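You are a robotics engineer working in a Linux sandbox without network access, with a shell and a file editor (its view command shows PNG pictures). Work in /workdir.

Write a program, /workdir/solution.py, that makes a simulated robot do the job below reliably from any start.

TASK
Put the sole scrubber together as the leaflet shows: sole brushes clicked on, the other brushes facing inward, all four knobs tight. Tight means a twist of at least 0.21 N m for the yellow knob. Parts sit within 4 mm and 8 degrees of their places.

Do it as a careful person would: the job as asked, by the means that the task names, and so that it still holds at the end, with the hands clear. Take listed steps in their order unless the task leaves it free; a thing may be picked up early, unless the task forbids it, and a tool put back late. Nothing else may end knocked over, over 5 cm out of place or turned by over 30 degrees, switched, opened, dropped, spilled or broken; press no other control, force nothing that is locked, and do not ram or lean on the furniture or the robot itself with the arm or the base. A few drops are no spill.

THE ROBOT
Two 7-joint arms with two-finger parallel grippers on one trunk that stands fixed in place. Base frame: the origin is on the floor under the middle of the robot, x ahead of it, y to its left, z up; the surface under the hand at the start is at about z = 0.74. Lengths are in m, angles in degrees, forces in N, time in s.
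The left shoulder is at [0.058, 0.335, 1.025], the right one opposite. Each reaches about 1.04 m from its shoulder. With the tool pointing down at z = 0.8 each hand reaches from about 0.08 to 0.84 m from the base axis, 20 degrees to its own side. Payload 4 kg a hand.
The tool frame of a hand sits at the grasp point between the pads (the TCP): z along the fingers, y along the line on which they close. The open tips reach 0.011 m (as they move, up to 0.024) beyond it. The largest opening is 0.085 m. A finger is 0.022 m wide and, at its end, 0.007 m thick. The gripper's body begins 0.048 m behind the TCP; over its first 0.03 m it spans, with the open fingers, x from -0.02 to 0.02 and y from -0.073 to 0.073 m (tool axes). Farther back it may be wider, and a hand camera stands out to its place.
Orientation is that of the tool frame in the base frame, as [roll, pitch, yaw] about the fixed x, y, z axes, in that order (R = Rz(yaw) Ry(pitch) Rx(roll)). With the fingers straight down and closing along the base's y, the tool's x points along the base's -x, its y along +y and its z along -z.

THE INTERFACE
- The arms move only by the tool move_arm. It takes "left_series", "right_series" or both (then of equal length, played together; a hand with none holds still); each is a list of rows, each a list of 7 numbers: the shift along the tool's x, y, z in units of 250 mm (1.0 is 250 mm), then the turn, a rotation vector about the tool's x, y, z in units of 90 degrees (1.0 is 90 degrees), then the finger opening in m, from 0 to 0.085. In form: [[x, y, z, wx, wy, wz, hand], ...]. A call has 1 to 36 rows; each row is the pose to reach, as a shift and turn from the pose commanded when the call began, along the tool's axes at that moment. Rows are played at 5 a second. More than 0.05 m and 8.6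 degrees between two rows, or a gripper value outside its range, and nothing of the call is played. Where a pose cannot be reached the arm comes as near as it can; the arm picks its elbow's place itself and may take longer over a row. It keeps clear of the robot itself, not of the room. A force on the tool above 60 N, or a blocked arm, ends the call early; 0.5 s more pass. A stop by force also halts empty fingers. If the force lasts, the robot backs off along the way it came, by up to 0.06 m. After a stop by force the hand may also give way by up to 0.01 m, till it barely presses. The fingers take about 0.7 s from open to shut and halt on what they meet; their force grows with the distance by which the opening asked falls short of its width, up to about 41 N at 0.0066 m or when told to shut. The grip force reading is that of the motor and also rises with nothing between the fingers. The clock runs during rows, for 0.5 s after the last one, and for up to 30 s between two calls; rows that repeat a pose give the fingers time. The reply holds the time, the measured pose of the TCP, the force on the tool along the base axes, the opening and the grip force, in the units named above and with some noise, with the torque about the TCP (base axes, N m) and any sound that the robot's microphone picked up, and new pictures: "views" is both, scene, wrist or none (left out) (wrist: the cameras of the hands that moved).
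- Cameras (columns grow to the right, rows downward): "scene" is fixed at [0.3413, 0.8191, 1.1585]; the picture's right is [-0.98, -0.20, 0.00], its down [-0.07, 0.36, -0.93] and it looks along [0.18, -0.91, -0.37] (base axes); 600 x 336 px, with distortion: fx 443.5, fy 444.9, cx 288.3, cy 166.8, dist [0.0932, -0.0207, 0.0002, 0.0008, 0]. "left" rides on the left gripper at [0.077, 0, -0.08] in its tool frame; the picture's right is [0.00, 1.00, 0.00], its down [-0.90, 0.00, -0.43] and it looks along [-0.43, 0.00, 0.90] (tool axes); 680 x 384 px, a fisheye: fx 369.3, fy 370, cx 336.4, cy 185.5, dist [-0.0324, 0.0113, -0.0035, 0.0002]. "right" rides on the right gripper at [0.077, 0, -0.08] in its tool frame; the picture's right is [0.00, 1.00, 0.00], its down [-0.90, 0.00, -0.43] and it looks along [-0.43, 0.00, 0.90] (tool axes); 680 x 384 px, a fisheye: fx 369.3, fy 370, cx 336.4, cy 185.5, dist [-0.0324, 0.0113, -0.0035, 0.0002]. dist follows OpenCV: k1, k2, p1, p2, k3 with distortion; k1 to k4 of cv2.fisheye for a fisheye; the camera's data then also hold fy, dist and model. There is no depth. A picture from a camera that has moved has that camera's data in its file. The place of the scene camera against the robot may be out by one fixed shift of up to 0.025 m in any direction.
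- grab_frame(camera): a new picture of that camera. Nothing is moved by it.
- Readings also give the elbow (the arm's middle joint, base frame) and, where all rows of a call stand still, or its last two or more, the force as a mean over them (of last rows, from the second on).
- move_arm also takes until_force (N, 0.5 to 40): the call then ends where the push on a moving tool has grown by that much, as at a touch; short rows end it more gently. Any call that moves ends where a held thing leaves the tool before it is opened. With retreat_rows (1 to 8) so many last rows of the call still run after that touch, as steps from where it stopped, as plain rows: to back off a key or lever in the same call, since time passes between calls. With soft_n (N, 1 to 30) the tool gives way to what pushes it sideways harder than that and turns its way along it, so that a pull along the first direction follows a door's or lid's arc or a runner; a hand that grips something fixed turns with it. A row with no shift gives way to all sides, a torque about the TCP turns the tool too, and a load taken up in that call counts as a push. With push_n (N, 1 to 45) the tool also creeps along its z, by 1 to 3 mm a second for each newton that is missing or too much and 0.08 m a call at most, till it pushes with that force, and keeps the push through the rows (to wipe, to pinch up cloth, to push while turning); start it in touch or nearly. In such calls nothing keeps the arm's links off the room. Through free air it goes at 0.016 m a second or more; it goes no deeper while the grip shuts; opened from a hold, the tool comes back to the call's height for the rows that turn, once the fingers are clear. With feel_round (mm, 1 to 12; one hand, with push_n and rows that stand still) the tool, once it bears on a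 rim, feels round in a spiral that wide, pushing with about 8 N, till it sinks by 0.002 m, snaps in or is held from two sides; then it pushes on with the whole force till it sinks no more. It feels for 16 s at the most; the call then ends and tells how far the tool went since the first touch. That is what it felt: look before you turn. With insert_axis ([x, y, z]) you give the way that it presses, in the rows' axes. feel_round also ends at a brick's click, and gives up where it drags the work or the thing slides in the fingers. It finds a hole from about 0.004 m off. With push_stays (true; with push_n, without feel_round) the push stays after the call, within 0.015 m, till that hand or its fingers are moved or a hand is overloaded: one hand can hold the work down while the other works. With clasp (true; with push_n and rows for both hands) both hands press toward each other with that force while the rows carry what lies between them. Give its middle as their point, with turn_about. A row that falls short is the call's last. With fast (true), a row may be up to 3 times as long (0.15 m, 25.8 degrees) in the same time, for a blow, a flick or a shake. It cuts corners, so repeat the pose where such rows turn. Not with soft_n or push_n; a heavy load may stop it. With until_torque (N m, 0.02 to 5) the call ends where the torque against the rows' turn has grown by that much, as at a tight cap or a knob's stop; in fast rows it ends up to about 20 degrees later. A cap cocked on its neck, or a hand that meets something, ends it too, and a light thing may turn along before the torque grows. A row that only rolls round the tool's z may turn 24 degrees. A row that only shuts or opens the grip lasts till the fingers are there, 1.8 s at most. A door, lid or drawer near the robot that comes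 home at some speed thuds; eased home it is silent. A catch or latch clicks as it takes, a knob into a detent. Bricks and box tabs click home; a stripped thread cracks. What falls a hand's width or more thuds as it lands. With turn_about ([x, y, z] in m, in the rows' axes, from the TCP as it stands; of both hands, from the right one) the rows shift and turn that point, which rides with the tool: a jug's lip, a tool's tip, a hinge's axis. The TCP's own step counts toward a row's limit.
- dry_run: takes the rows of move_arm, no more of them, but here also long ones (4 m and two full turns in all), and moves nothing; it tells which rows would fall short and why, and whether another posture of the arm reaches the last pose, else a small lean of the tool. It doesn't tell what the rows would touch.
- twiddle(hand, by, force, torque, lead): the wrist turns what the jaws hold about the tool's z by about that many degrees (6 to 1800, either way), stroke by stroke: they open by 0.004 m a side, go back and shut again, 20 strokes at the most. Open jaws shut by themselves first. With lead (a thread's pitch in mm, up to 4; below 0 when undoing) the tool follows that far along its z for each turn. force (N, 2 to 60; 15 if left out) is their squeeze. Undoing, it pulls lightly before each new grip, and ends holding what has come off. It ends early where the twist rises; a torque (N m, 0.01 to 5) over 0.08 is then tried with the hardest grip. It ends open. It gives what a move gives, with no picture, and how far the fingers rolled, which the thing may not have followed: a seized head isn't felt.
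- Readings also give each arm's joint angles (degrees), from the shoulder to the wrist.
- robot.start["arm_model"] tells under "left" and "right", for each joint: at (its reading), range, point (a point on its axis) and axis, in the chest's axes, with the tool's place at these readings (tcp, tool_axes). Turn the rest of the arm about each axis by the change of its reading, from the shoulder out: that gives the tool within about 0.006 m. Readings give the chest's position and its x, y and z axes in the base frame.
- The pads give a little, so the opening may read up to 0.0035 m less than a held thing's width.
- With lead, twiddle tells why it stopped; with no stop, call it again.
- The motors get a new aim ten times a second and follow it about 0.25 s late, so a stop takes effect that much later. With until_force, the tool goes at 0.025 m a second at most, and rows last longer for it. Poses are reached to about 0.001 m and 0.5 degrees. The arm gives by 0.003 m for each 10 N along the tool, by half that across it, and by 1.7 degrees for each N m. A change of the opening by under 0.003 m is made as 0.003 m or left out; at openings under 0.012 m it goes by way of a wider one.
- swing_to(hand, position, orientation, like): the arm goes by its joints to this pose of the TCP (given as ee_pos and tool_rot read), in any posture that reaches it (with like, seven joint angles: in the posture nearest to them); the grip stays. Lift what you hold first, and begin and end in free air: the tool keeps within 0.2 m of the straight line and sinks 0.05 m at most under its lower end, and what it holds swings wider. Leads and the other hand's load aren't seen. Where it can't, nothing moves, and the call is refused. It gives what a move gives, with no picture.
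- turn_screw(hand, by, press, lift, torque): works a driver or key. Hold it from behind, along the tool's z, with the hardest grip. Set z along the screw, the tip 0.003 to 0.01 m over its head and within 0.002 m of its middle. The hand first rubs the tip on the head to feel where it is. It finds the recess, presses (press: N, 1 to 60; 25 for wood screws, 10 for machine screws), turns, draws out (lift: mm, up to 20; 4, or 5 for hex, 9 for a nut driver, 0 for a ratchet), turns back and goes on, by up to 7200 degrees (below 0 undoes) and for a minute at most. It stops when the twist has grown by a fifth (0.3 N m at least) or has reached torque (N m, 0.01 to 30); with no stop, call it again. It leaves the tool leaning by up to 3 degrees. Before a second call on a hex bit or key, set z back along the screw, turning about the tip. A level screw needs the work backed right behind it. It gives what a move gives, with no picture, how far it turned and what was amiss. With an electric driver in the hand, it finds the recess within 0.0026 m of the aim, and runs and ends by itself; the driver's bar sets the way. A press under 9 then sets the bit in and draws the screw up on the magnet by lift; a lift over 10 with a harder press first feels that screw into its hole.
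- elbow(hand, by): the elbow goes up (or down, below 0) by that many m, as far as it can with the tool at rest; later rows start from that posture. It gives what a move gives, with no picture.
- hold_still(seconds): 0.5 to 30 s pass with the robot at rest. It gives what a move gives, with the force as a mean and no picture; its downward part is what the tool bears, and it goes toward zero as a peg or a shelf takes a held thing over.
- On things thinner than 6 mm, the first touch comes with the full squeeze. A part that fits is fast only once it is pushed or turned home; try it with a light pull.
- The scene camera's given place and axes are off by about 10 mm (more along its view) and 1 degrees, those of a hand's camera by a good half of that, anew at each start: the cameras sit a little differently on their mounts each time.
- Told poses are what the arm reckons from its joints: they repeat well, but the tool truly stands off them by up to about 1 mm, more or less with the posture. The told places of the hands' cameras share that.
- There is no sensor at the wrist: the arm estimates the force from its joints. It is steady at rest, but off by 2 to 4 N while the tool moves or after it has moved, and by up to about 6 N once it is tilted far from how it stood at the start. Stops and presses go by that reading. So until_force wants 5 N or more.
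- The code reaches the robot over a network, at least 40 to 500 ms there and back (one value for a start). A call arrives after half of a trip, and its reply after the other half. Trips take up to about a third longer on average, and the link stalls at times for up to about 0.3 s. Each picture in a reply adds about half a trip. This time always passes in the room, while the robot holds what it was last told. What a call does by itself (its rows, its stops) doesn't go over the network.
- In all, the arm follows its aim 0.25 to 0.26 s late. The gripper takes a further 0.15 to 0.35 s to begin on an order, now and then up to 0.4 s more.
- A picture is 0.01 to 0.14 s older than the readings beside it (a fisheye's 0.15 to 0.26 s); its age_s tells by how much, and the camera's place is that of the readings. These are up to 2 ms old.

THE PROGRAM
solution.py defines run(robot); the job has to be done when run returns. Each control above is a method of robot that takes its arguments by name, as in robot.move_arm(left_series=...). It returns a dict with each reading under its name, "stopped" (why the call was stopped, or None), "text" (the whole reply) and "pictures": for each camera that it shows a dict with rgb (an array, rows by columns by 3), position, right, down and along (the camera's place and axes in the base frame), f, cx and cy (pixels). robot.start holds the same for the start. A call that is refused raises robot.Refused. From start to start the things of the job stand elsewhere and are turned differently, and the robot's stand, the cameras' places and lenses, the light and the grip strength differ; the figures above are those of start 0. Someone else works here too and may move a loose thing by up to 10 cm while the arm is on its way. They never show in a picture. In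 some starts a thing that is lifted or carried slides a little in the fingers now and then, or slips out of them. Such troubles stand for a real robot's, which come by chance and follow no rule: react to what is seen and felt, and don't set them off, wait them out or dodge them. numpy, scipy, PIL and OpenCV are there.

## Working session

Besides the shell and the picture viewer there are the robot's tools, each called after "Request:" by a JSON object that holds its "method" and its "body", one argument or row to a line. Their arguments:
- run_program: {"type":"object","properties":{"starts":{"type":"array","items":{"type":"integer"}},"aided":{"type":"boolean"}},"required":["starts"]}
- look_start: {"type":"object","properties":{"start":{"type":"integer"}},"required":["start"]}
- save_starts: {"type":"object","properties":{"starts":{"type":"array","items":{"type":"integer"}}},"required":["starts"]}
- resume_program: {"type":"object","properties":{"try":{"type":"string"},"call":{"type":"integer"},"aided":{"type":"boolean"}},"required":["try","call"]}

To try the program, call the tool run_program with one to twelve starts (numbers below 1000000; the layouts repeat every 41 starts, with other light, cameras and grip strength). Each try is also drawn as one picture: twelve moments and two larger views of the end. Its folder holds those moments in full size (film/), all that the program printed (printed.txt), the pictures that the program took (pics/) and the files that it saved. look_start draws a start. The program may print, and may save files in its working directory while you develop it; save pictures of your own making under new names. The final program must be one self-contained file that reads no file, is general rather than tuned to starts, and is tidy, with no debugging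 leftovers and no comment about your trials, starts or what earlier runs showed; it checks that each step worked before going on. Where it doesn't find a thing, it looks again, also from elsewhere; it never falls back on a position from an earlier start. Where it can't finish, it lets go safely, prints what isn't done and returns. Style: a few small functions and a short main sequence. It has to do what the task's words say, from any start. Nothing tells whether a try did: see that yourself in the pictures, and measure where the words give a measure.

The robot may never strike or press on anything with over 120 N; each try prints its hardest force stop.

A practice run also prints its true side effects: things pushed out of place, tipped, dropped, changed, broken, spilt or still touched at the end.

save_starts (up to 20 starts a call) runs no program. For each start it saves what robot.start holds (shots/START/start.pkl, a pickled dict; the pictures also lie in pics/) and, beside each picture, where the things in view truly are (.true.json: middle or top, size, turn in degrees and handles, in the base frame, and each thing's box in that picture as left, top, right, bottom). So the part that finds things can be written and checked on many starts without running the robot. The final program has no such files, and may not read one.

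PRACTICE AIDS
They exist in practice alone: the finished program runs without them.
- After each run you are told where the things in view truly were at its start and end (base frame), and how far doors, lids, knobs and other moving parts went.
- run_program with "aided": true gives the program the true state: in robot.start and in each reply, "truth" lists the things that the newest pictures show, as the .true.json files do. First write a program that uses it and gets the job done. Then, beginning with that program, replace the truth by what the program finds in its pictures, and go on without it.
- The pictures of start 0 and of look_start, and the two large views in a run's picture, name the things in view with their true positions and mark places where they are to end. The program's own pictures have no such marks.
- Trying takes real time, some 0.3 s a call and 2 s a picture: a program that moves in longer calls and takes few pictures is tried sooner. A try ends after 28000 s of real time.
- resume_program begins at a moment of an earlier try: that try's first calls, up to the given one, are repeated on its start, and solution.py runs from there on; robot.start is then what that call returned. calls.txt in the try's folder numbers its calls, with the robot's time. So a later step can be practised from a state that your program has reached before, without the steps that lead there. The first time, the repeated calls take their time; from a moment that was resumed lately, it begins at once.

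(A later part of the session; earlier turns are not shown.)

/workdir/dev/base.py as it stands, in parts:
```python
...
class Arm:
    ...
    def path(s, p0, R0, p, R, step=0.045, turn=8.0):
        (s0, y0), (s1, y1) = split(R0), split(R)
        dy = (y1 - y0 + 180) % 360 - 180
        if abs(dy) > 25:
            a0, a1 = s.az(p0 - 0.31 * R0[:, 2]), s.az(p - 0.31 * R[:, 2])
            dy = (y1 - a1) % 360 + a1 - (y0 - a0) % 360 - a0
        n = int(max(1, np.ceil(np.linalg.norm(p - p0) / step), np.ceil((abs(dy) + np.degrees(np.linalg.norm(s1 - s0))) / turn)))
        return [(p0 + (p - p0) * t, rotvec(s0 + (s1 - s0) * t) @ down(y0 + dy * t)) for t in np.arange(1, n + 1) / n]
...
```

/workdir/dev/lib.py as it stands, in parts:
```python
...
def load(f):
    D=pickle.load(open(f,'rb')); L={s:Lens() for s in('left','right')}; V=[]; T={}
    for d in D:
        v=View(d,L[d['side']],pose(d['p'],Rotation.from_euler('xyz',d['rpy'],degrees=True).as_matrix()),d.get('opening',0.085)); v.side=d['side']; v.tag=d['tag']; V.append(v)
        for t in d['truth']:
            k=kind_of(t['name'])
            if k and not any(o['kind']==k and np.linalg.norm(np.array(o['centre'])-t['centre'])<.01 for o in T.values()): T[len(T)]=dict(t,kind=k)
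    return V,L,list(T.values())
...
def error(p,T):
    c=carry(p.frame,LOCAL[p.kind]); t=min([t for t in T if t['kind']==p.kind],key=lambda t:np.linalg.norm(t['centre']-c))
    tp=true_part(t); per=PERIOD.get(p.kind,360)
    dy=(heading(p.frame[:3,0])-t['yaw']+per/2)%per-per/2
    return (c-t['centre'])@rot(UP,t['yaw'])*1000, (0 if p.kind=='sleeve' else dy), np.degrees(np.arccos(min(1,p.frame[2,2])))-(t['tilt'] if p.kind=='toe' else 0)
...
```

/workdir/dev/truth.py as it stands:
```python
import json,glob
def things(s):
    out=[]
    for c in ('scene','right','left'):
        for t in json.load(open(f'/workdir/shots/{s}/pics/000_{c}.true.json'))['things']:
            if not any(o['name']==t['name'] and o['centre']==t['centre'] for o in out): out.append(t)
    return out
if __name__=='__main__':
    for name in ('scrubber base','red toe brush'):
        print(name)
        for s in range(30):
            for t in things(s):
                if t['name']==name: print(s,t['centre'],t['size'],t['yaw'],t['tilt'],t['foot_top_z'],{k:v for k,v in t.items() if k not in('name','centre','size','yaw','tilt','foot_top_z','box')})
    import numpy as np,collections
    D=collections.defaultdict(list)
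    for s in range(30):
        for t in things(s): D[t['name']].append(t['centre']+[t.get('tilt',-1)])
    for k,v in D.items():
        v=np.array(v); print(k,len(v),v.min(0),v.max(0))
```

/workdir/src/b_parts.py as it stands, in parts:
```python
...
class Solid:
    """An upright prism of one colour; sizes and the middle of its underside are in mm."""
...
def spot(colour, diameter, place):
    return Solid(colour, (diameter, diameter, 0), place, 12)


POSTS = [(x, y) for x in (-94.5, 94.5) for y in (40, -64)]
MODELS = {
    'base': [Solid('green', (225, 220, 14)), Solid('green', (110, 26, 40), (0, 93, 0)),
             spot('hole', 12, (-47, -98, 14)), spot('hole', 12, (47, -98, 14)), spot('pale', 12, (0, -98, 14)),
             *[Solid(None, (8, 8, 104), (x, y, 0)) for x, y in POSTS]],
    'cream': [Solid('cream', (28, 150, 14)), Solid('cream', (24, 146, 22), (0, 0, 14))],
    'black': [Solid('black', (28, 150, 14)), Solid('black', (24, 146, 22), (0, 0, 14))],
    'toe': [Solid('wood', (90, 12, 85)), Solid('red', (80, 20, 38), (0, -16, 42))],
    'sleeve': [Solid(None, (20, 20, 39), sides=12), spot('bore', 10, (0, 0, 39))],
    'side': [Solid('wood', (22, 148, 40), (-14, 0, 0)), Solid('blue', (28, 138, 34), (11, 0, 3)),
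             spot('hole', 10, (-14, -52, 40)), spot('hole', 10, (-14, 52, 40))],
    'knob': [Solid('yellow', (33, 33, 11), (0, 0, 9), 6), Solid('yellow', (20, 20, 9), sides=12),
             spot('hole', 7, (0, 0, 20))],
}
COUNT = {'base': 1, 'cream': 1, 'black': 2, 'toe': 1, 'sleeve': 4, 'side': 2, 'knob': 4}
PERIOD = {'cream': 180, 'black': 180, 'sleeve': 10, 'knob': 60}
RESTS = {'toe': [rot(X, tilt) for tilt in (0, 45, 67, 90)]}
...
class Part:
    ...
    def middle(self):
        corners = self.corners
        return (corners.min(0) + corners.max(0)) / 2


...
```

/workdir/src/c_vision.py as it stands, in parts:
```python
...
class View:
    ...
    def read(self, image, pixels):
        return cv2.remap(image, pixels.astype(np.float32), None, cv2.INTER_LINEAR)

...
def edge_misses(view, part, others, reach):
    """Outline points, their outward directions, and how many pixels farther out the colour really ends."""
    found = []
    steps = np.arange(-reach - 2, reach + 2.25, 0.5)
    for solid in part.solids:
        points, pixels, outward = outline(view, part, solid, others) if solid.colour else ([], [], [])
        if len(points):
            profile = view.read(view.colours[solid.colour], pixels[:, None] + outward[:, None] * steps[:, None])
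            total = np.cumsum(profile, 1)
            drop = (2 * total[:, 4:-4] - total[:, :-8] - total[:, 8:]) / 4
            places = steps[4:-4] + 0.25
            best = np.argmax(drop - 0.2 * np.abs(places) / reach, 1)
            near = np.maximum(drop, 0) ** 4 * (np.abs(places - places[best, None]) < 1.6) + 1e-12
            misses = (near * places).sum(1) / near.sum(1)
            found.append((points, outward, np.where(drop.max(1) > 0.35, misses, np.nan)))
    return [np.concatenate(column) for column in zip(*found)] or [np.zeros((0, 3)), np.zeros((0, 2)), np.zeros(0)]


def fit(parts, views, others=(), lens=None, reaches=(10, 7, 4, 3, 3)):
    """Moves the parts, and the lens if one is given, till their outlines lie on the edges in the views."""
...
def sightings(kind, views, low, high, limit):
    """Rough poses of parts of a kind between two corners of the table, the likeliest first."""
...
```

View /workdir/dev/a.png

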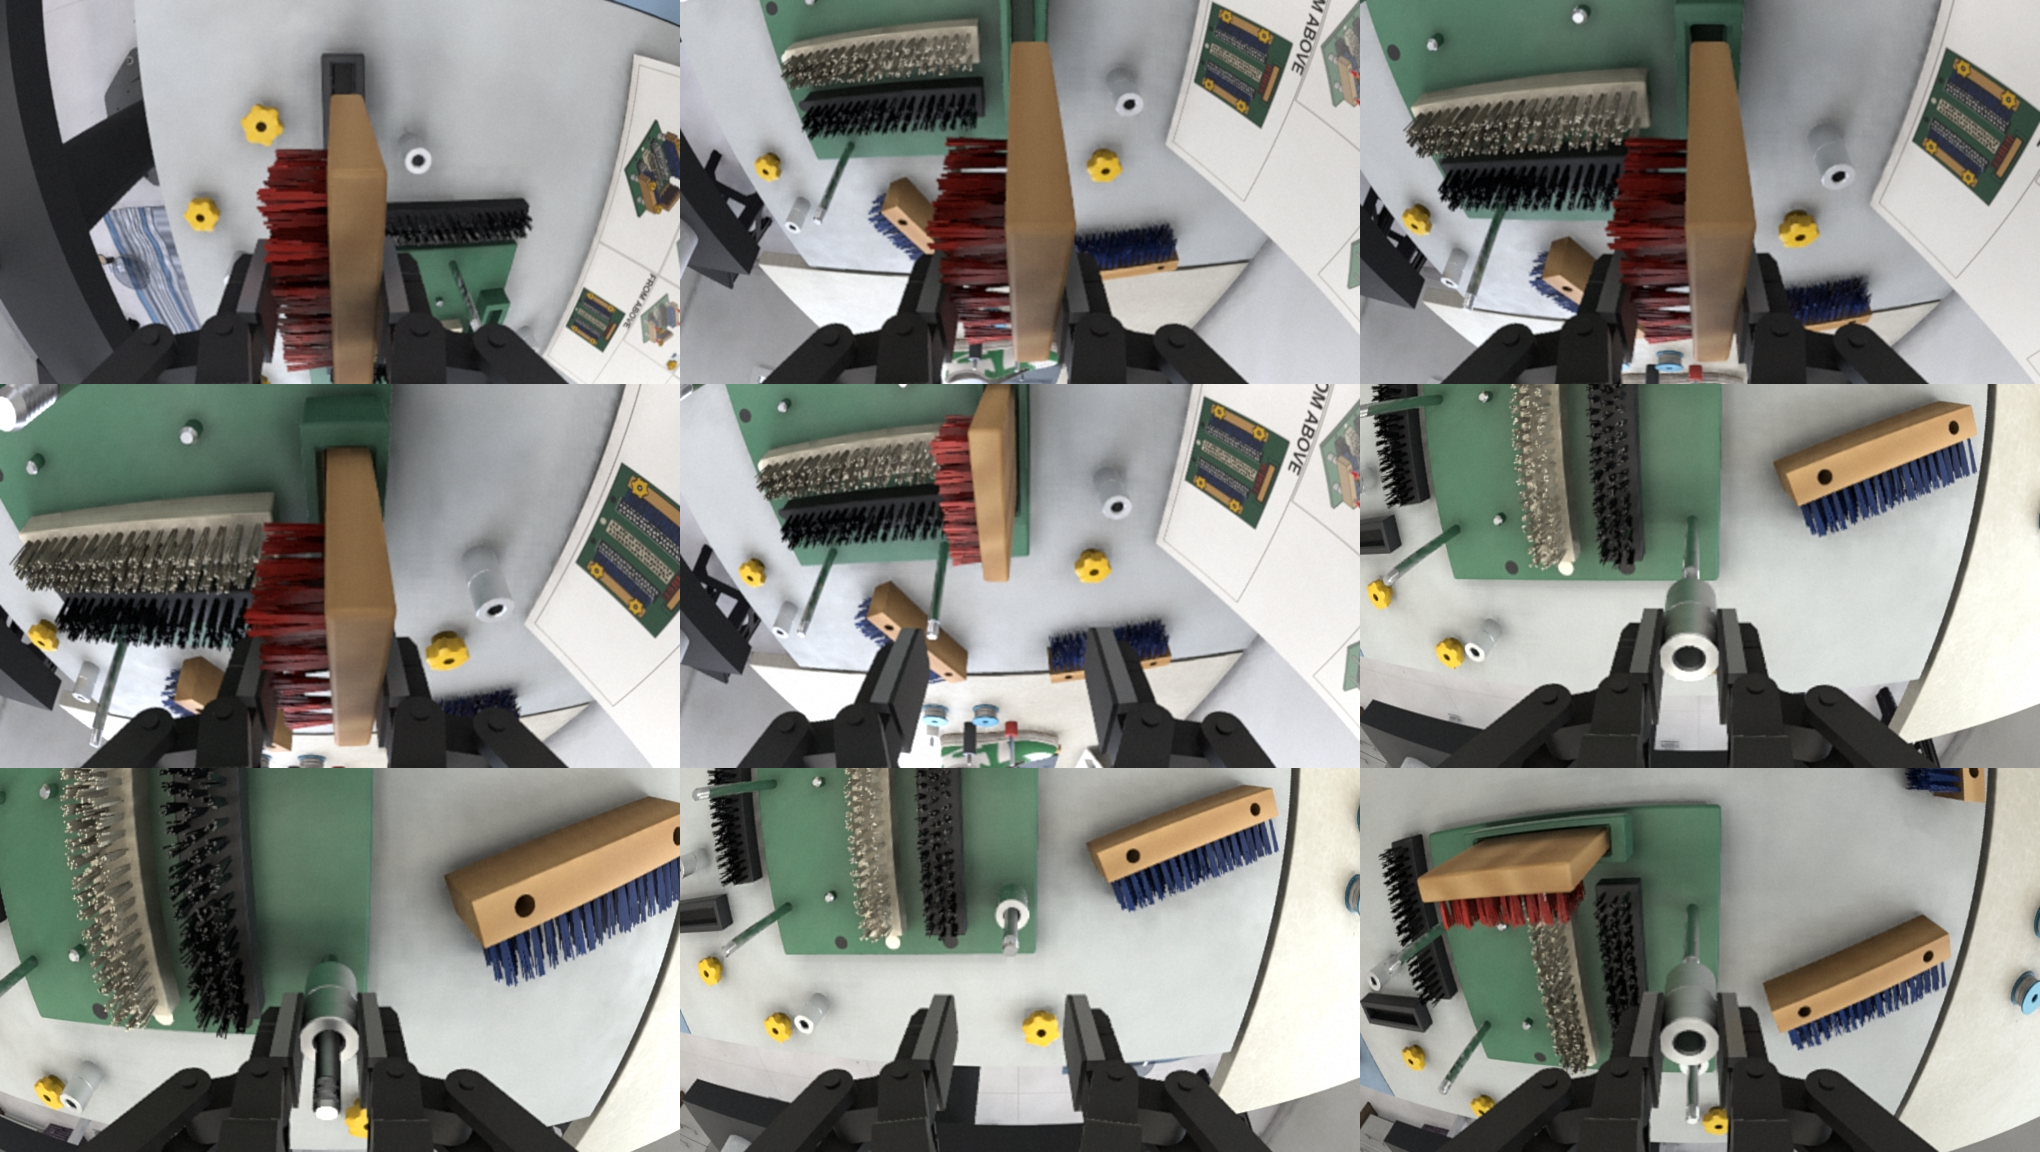

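View /workdir/dev/b.png

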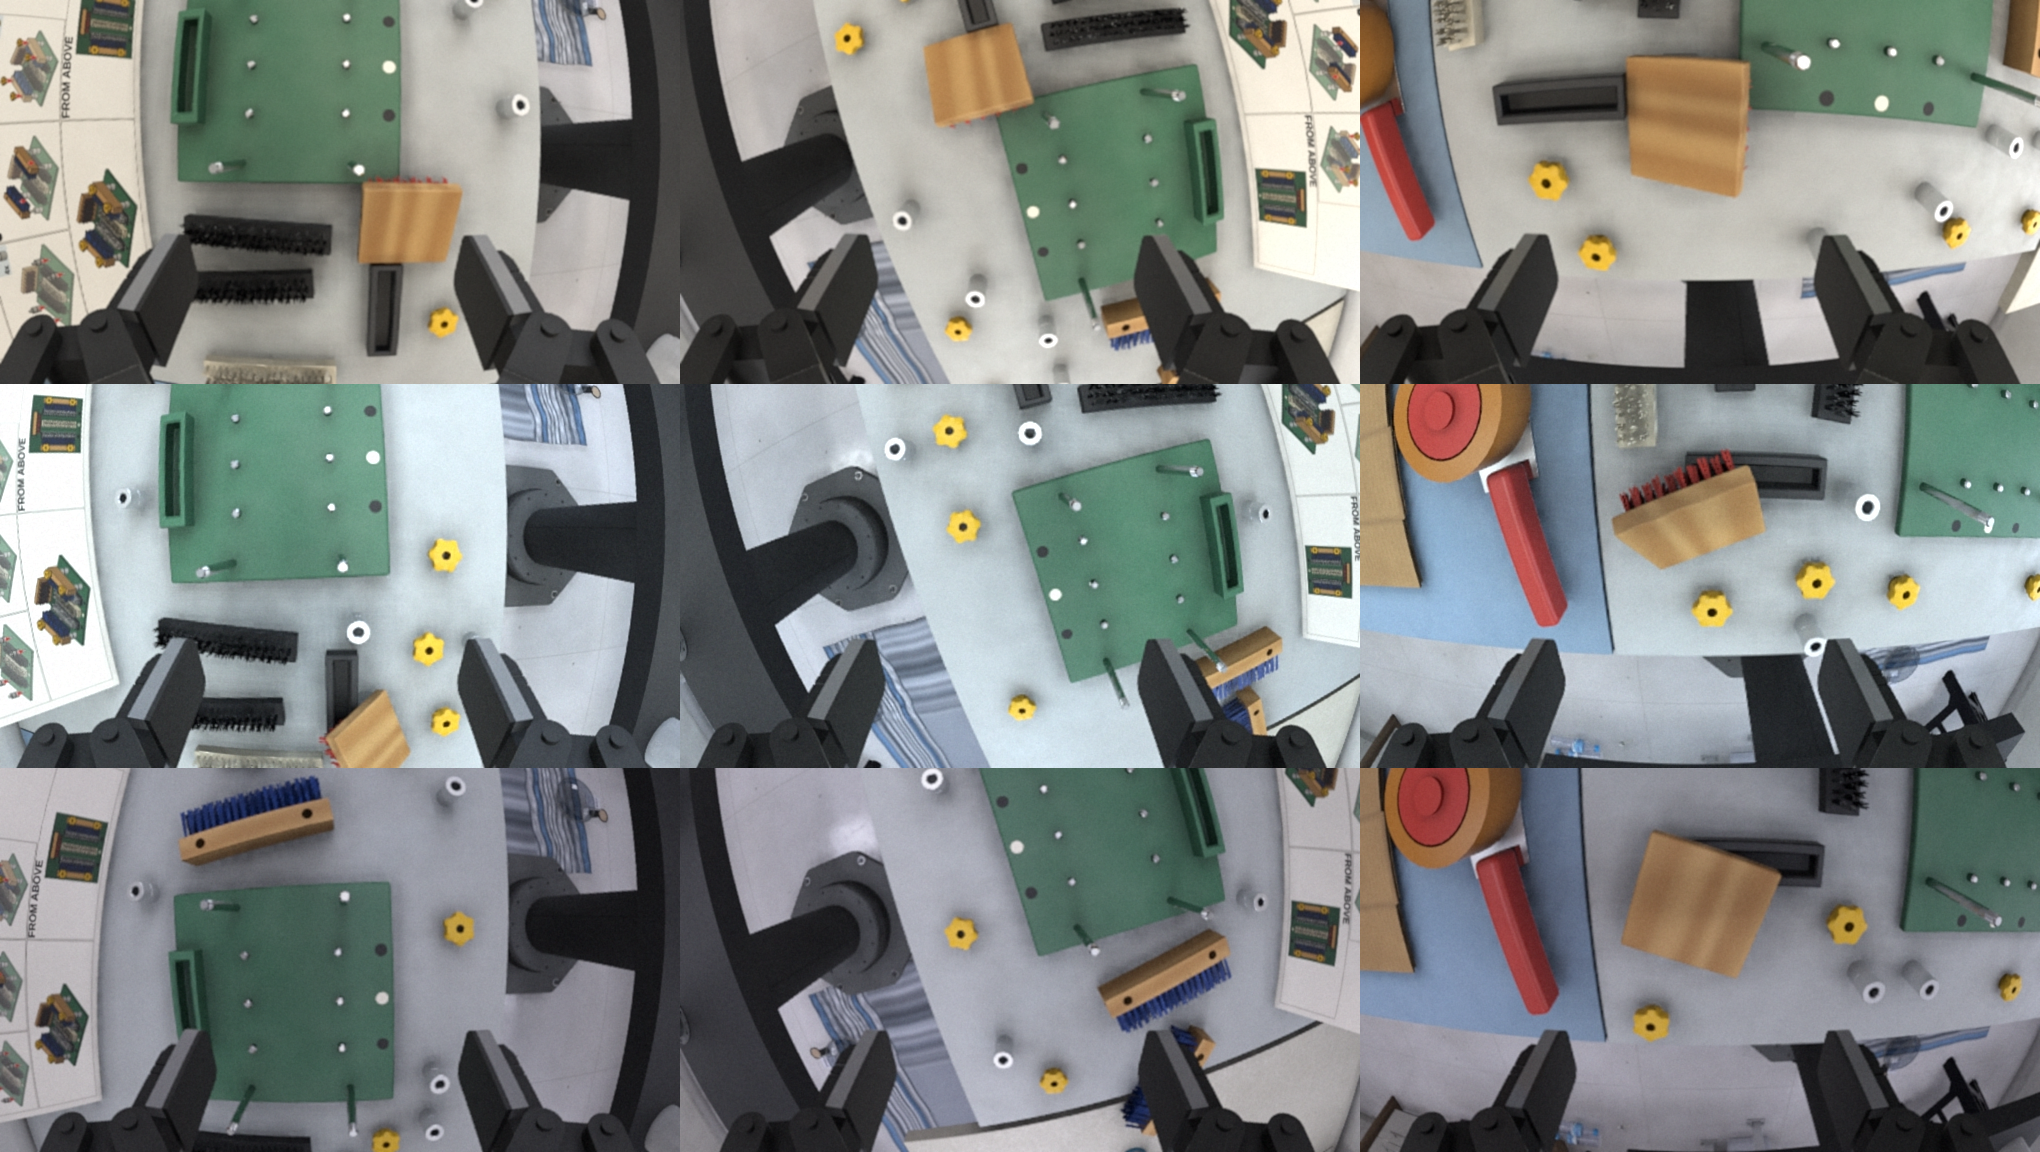

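```bash
cd /workdir && cat > dev/t7.py <<'E'
import sys; sys.path.insert(0,'dev')
from truth import things
import numpy as np
for s in range(30):
    T=things(s); g=lambda n:[t for t in T if n in t['name']]
    b=g('scrubber base')[0]; l=g('scrubber leaflet')
    P=[t for t in T if any(k in t['name'] for k in('brush','sleeve','knob')) and 'leaflet' not in t['name']]
    far=max(P,key=lambda t:t['centre'][0])
    print(s,b['centre'][:2],b['yaw'],'| leaf',[(t['centre'],t['size'],t['yaw'],t.get('tilt')) for t in l],'| far',far['name'][:12],far['centre'][:2],len(P))
E
python dev/t7.py
```

```text
0 [0.565, 0.0] -92.0 | leaf [] | far black sole b [0.721, 0.108] 14
1 [0.622, 0.027] -170.0 | leaf [] | far black sole b [0.66, 0.199] 14
2 [0.595, -0.077] -91.0 | leaf [] | far blue side br [0.671, -0.346] 14
3 [0.628, -0.02] -90.0 | leaf [] | far black sole b [0.783, -0.088] 14
4 [0.679, -0.021] -89.0 | leaf [] | far black sole b [0.764, 0.145] 14
5 [0.678, 0.03] -90.0 | leaf [] | far black sole b [0.771, 0.278] 14
6 [0.636, -0.016] -89.0 | leaf [] | far yellow knob [0.802, -0.074] 14
7 [0.662, -0.078] -90.0 | leaf [] | far blue side br [0.753, -0.402] 14
8 [0.622, 0.035] -98.0 | leaf [] | far cream sole b [0.754, 0.339] 14
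9 [0.615, -0.124] -88.0 | leaf [] | far black sole b [0.794, 0.102] 14
10 [0.737, -0.021] -94.0 | leaf [] | far cream sole b [0.785, 0.284] 14
11 [0.697, -0.02] -95.0 | leaf [] | far blue side br [0.805, -0.356] 14
12 [0.678, 0.03] -90.0 | leaf [] | far cream sole b [0.809, 0.329] 14
13 [0.641, -0.085] -87.0 | leaf [] | far cream sole b [0.767, 0.214] 14
14 [0.676, 0.072] -88.0 | leaf [] | far spacer sleev [0.822, -0.041] 14
15 [0.668, -0.073] -100.0 | leaf [] | far blue side br [0.728, -0.392] 14
16 [0.578, 0.03] -90.0 | leaf [] | far cream sole b [0.773, 0.296] 14
17 [0.583, -0.08] -94.0 | leaf [] | far blue side br [0.763, -0.359] 14
18 [0.605, -0.088] -88.0 | leaf [] | far cream sole b [0.68, 0.246] 14
19 [0.653, -0.068] -87.0 | leaf [] | far cream sole b [0.742, 0.245] 14
20 [0.605, -0.021] -91.0 | leaf [] | far cream sole b [0.663, 0.272] 14
21 [0.578, -0.07] -90.0 | leaf [] | far blue side br [0.784, -0.333] 14
22 [0.578, -0.07] -90.0 | leaf [] | far yellow knob [0.73, -0.163] 14
23 [0.681, -0.072] -88.0 | leaf [] | far spacer sleev [0.829, -0.044] 14
24 [0.578, -0.008] -85.0 | leaf [] | far blue side br [0.766, -0.277] 14
25 [0.622, -0.014] -87.0 | leaf [] | far black sole b [0.728, 0.207] 14
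26 [0.68, -0.013] -87.0 | leaf [] | far blue side br [0.735, -0.343] 14
27 [0.697, 0.017] -95.0 | leaf [] | far black sole b [0.8, 0.283] 14
28 [0.576, 0.032] -86.0 | leaf [] | far blue side br [0.797, -0.218] 14
29 [0.669, -0.034] -88.0 | leaf [] | far yellow knob [0.793, -0.21] 14
```

```bash
cd /workdir && cat > dev/t7.py <<'E'
import glob,pickle,numpy as np
for f in sorted(glob.glob('data/s*.pkl')):
    D=pickle.load(open(f,'rb')); T={(t['name'],tuple(t['centre'])):t for d in D for t in d['truth']}
    print(f,[t['centre'][:2] for t in T.values() if t['name']=='scrubber base'],[(t['name'],t['centre'],t['size'],t['yaw'],t['tilt'],t['foot_top_z']) for t in T.values() if 'leaflet' in t['name']])
print({t['name']:t['size'] for t in T.values()})
E
python dev/t7.py; cat > dev/t8.py <<'E'
exec(open('dev/lib.py').read())
ims=[]
for s in (23,14,3,1):
    ims.append(cv2.imread(f'shots/{s}/pics/000_scene.png'))
cv2.imwrite('dev/a.png',cv2.resize(np.vstack([np.hstack(ims[:2]),np.hstack(ims[2:])]),None,fx=1.5,fy=1.5))
E
python dev/t8.py
```

```text
data/s1.pkl [[0.622, 0.027]] [('sole scrubber leaflet', [0.899, 0.14, 0.873], [0.42, 0.193, 0.265], -86.0, 0, [0.74, 1.005])]
data/s13.pkl [[0.641, -0.085]] [('sole scrubber leaflet', [0.965, -0.084, 0.873], [0.42, 0.193, 0.265], -92.0, 0, [0.74, 1.005])]
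data/s14.pkl [[0.676, 0.072]] [('sole scrubber leaflet', [0.992, -0.006, 0.873], [0.42, 0.193, 0.265], -99.0, 0, [0.74, 1.005])]
data/s19.pkl [[0.653, -0.068]] [('sole scrubber leaflet', [0.969, -0.042, 0.873], [0.42, 0.193, 0.265], -88.0, 0, [0.74, 1.005])]
data/s23.pkl [[0.681, -0.072]] [('sole scrubber leaflet', [0.996, -0.031, 0.873], [0.42, 0.193, 0.265], -84.0, 0, [0.74, 1.005])]
data/s3.pkl [[0.628, -0.02]] [('sole scrubber leaflet', [0.947, -0.105, 0.873], [0.42, 0.193, 0.265], -83.0, 0, [0.74, 1.005])]
data/s41.pkl [[0.565, 0.001]] [('sole scrubber leaflet', [0.878, -0.124, 0.873], [0.42, 0.193, 0.265], -92.0, 0, [0.74, 1.005])]
data/s5.pkl [[0.678, 0.03]] [('sole scrubber leaflet', [1.002, 0.135, 0.873], [0.42, 0.193, 0.265], -93.0, 0, [0.74, 1.005])]
data/s57.pkl [[0.578, 0.03]] [('sole scrubber leaflet', [0.875, -0.035, 0.873], [0.42, 0.193, 0.265], -97.0, 0, [0.74, 1.005])]
data/s7.pkl [[0.662, -0.078]] [('sole scrubber leaflet', [0.918, -0.026, 0.873], [0.42, 0.193, 0.265], -86.0, 0, [0.74, 1.005])]
data/s9.pkl [[0.615, -0.124]] [('sole scrubber leaflet', [0.961, -0.182, 0.873], [0.42, 0.193, 0.265], -91.0, 0, [0.74, 1.005])]Traceback (most recent call last):
  File "/workdir/dev/t7.py", line 5, in <module>
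    print({t['name']:t['size'] for t in T.values()})
                     ~^^^^^^^^
KeyError: 'size'
```

View /workdir/dev/a.png

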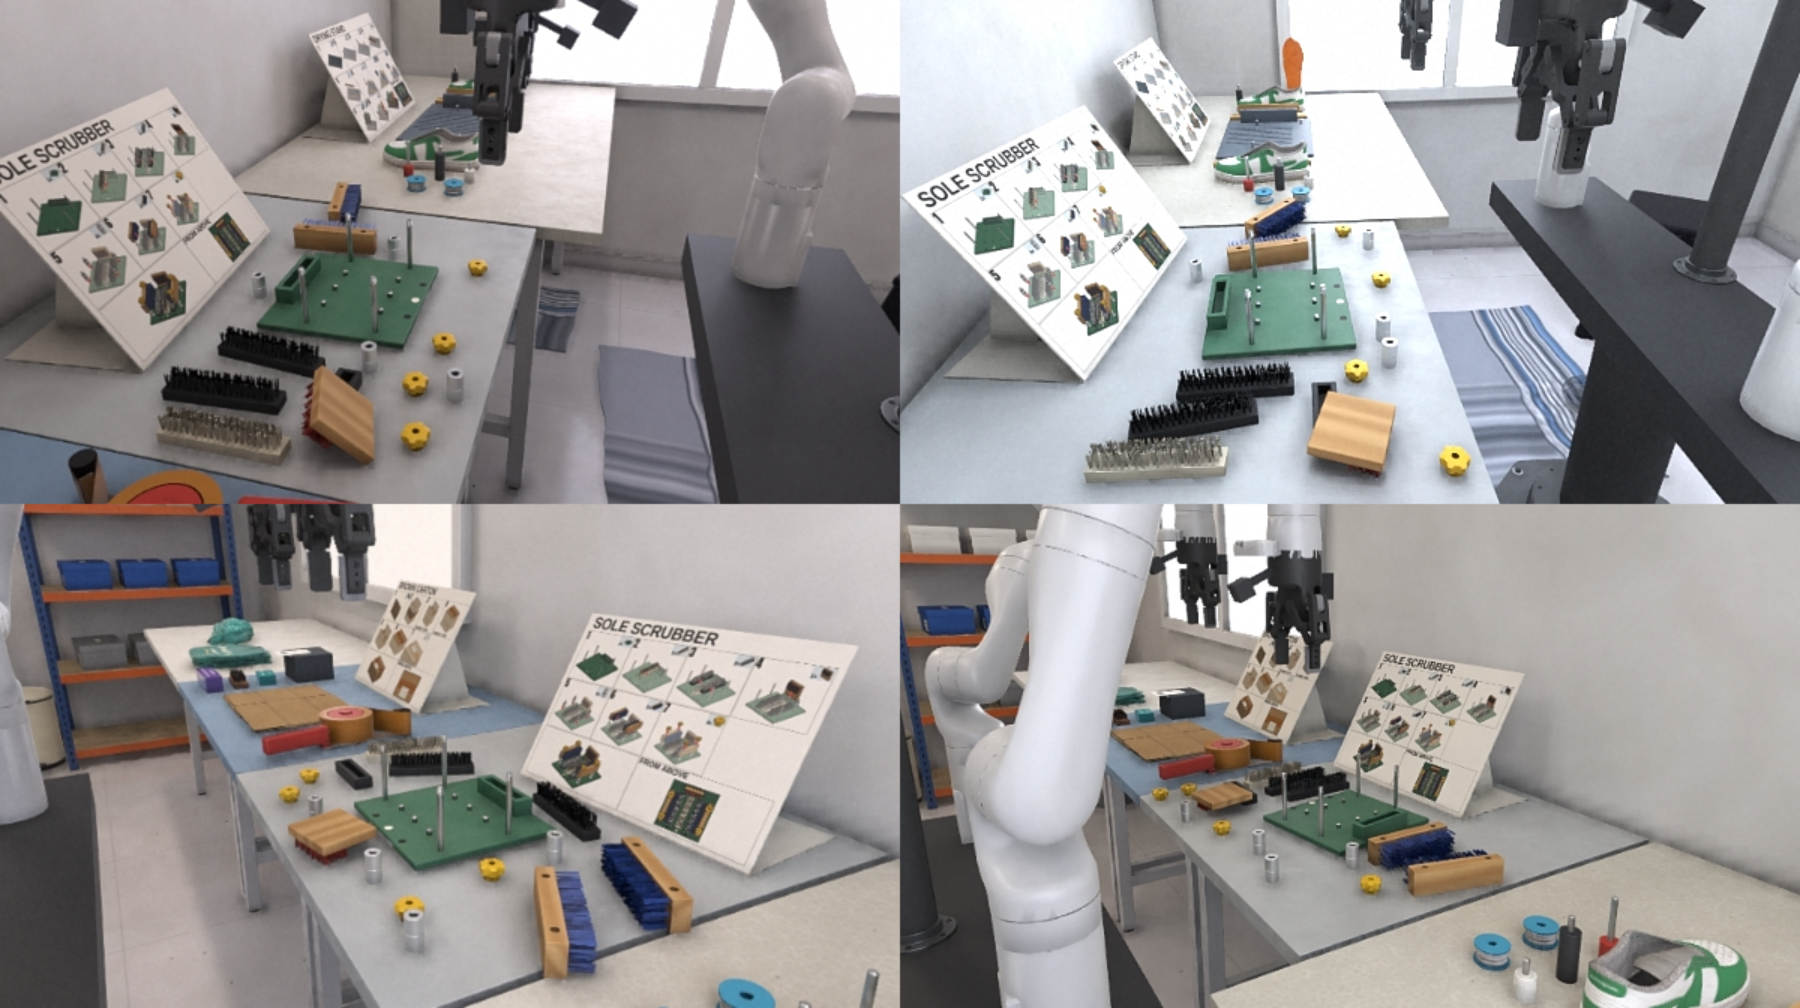

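```bash
cd /workdir && python - <<'E'
import re
s=open('src/b_parts.py').read()
a=s.index("MODELS = {"); b=s.index("COUNT =")
s=s[:a]+'''MODELS = {
    'base': [Solid('green', (224, 220, 13)), Solid('green', (111, 26, 39), (0, 93, 0)),
             spot('hole', 12, (-47, -98, 13.5)), spot('hole', 12, (47, -98, 13.5)), spot('pale', 14, (0, -98, 13.5)),
             *[Solid(None, (8, 8, 104), (x, y, 0)) for x, y in POSTS]],
    'holder': [Solid('black', (104, 27, 26))],
    'cream': [Solid('cream', (29, 150, 14)), Solid('cream', (24, 145, 20), (0, 0, 12))],
    'black': [Solid('black', (29, 150, 13)), Solid('black', (23, 143, 20), (0, 0, 12))],
    'toe': [Solid('wood', (90, 13, 85)), Solid('red', (76, 18, 37), (0, -15.5, 42))],
    'sleeve': [Solid(None, (20, 20, 38), sides=12), spot('bore', 11, (0, 0, 38))],
    'side': [Solid('wood', (22, 147, 39.5), (-14, 0, 0)), Solid('blue', (27, 136, 31), (11, 0, 4)),
             spot('hole', 11, (-14, -52, 39.5)), spot('hole', 11, (-14, 52, 39.5))],
    'knob': [Solid('yellow', (33, 33, 12), (0, 0, 7), 6), Solid('yellow', (21, 21, 7), sides=12),
             spot('hole', 9, (0, 0, 19))],
}
'''+s[b:]
s=s.replace("COUNT = {'base': 1, 'cream': 1, 'black': 2, 'toe': 1, 'sleeve': 4, 'side': 2, 'knob': 4}","COUNT = {'side': 2, 'toe': 1, 'knob': 4, 'black': 2, 'holder': 1, 'cream': 1, 'sleeve': 4}")
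s=s.replace("PERIOD = {'cream'","PERIOD = {'holder': 180, 'cream'")
open('src/b_parts.py','w').write(s)
s=open('src/c_vision.py').read()
s=s.replace("misses = (near * places).sum(1) / near.sum(1)","misses = (near * places).sum(1) / near.sum(1) + 0.5")
open('src/c_vision.py','w').write(s)
E
cat > dev/t9.py <<'E'
exec(open('dev/lib.py').read())
LOW,HIGH=np.array([.36,-.54]),np.array([.9,.46])
for f in sys.argv[1:] or sorted(glob.glob('data/s*.pkl')):
    V,L,T=load(f); V=[v for v in V if v.tag=='survey']; t0=time.time()
    for side in L:
        S=[v for v in V if v.side==side]
        c=sightings('base',S,LOW,HIGH,4)
        for b in c: fit([b],S,(),None,(24,16,10))
        b=max(c,key=lambda p:p.match); ms=[round(p.match,2) for p in c]
        fit([b],S,(),L[side],(20,14,10,7,4,3,3))
        print(f,side,'base',ms,round(b.match,2),*np.round(error(b,T)[0],1),round(error(b,T)[1],1),L[side].offset*1000, round(time.time()-t0,1))
    for k in COUNT:
        c=sightings(k,V,LOW,HIGH,COUNT[k]+2); o=[]
        for p in c:
            fit([p],V,[b],None,(10,7,4,3))
            e=np.linalg.norm(error(p,T)[0]) if k!='holder' else 0
            o.append('%.2f/%.2f/%d:%s'%(p.rough,p.match,p.shown,'%.1f'%e if e<8 and k!='holder' else np.round(p.middle[:2],3)))
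        print('  ',k,*o,round(time.time()-t0,1))
E
python dev/t9.py data/s13.pkl data/s23.pkl data/s1.pkl
```

```text
data/s13.pkl left base [np.float64(0.21), np.float64(0.35), np.float64(0.29), np.float64(0.52)] 0.87 0.2 1.3 0.0 0.3 [ 6.4181 -1.9238  3.1052 -3.3521 -7.9773 -6.9695] 0.5
data/s13.pkl right base [np.float64(0.24), np.float64(0.41), np.float64(0.27), np.float64(0.53)] 1.0 0.0 1.2 0.0 0.4 [-0.4308 -2.6782 -4.4655 -5.2709 -3.1951 -7.6362] 0.9
   side 0.72/0.78/647:1.2 0.70/0.70/365:2.1 0.61/0.38/387:[ 0.712 -0.386] 0.57/0.33/357:[ 0.707 -0.425] 2.0
   toe 0.92/0.84/762:1.5 0.92/0.83/758:1.6 0.91/0.39/745:1.2 0.91/0.84/760:1.5 0.91/0.82/758:1.6 0.89/0.51/745:2.9 0.76/0.20/441:[ 0.736 -0.233] 0.76/0.38/325:[ 0.737 -0.247] 0.75/0.39/184:[ 0.725 -0.413] 0.71/0.60/794:2.0 0.71/0.79/753:1.7 0.68/0.49/739:2.0 4.2
   knob 0.92/0.99/253:1.0 0.91/0.92/76:1.6 0.90/0.99/238:0.8 0.88/0.81/140:1.2 0.37/0.14/50:[0.599 0.402] 0.35/0.20/50:[0.606 0.426] 4.7
   black 0.80/0.84/681:2.1 0.69/0.65/618:2.0 0.63/0.65/692:5.1 0.63/0.58/648:[0.776 0.097] 5.3
   holder 0.75/0.70/497:[0.777 0.097] 0.74/0.75/559:[0.736 0.087] 0.65/0.63/530:[0.758 0.092] 5.7
   cream 0.83/0.91/436:2.1 0.65/0.65/446:[0.755 0.212] 0.64/0.67/426:[0.779 0.216] 6.1
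   sleeve 0.77/0.33/12:[ 0.892 -0.4  ] 0.71/0.67/72:[0.891 0.064] 0.71/0.70/10:[ 0.451 -0.401] 0.67/1.00/20:1.6 0.67/1.00/72:0.8 0.65/0.33/12:[ 0.829 -0.399] 6.6
data/s23.pkl left base [np.float64(0.37), np.float64(0.5), np.float64(0.26), np.float64(0.64)] 0.99 -0.1 0.2 0.0 -0.1 [ 2.7149 -0.8771  3.2241 -5.6282 -2.073   6.5898] 0.5
data/s23.pkl right base [np.float64(0.35), np.float64(0.26), np.float64(0.26), np.float64(0.29)] 0.57 -0.8 3.2 0.0 90.4 [ 12.6565   4.9023  18.5988  24.7324 -27.3387  -8.1636] 0.9
   side 0.80/0.62/307:2.0 0.65/0.36/345:[ 0.813 -0.343] 0.63/0.41/288:[ 0.824 -0.381] 0.57/0.75/605:1.2 1.9
   toe 0.81/0.31/190:[ 0.822 -0.366] 0.81/0.35/192:[ 0.807 -0.333] 0.81/0.45/165:[ 0.834 -0.379] 0.76/0.16/598:7.1 0.76/0.62/531:1.5 0.68/0.61/535:1.2 0.68/0.24/623:[0.589 0.211] 0.67/0.29/495:3.8 0.67/0.28/474:4.8 0.63/0.20/495:7.7 0.63/0.17/532:[0.59  0.215] 0.57/0.18/503:[0.583 0.209] 4.0
   knob 0.91/0.77/330:0.8 0.90/0.97/173:0.8 0.89/0.74/300:0.6 0.84/0.63/167:1.0 0.26/0.10/81:[0.731 0.408] 4.4
   black 0.72/0.51/686:2.1 0.70/0.53/420:2.3 0.57/0.27/668:[0.753 0.101] 0.55/0.31/702:[0.724 0.103] 5.0
   holder 0.71/0.43/562:[0.71  0.104] 0.68/0.42/347:[0.727 0.187] 0.68/0.32/511:[0.753 0.101] 5.3
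   cream 0.77/0.47/363:2.1 0.62/0.30/363:[0.691 0.253] 0.61/0.28/366:[0.718 0.254] 5.7
   sleeve 0.77/0.33/12:[ 0.892 -0.397] 0.73/0.40/10:[ 0.458 -0.397] 0.69/0.50/12:[ 0.86  -0.397] 0.64/0.33/12:[ 0.767 -0.397] 0.63/0.90/48:0.9 0.63/0.33/12:[ 0.746 -0.397] 6.2
data/s1.pkl left base [np.float64(0.21), np.float64(0.28), np.float64(0.27), np.float64(0.2)] 0.56 4.0 1.5 0.0 89.4 [ 17.341   -3.9969 -10.5993  -0.2954 -58.919   -2.0429] 0.6
data/s1.pkl right base [np.float64(0.23), np.float64(0.38), np.float64(0.28), np.float64(0.17)] 0.86 -0.3 0.3 0.0 -0.2 [ 2.8261  1.8814 -2.3265 -4.7512 -1.3797 -3.2382] 1.0
   side 0.69/0.55/609:0.4 0.58/0.52/1133:0.4 0.54/0.29/660:[ 0.602 -0.253] 0.54/0.37/568:[ 0.646 -0.264] 2.1
   toe 0.93/0.46/355:1.7 0.93/0.67/273:3.7 0.93/0.58/356:1.9 0.93/0.73/282:1.9 0.89/0.41/333:2.6 0.85/0.40/330:2.7 0.79/0.31/322:[ 0.654 -0.286] 0.79/0.34/330:[ 0.654 -0.273] 0.75/0.33/404:[ 0.6   -0.259] 0.74/0.71/266:7.6 0.74/0.30/301:[0.458 0.229] 0.67/0.19/355:[0.449 0.224] 4.1
   knob 0.93/0.71/78:5.5 0.88/0.77/262:0.9 0.75/0.45/181:0.6 0.73/0.90/50:7.3 4.5
   black 0.75/0.76/521:2.3 0.69/0.73/444:2.6 0.56/0.47/536:[0.64 0.2 ] 0.55/0.42/299:[0.514 0.288] 5.0
   holder 0.75/0.59/258:[0.515 0.266] 0.64/0.52/354:[0.62  0.251] 0.63/0.48/346:[0.663 0.256] 5.3
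   cream 0.74/0.68/320:3.5 0.60/0.49/311:[0.631 0.318] 0.58/0.66/321:3.8 5.7
   sleeve 0.75/0.40/10:[ 0.894 -0.31 ] 0.65/0.50/12:[ 0.371 -0.309] 0.62/0.33/12:[ 0.868 -0.31 ] 0.61/0.50/12:[ 0.421 -0.309] 0.59/0.33/12:[ 0.825 -0.31 ] 0.59/0.73/15:[0.811 0.279] 6.1
```

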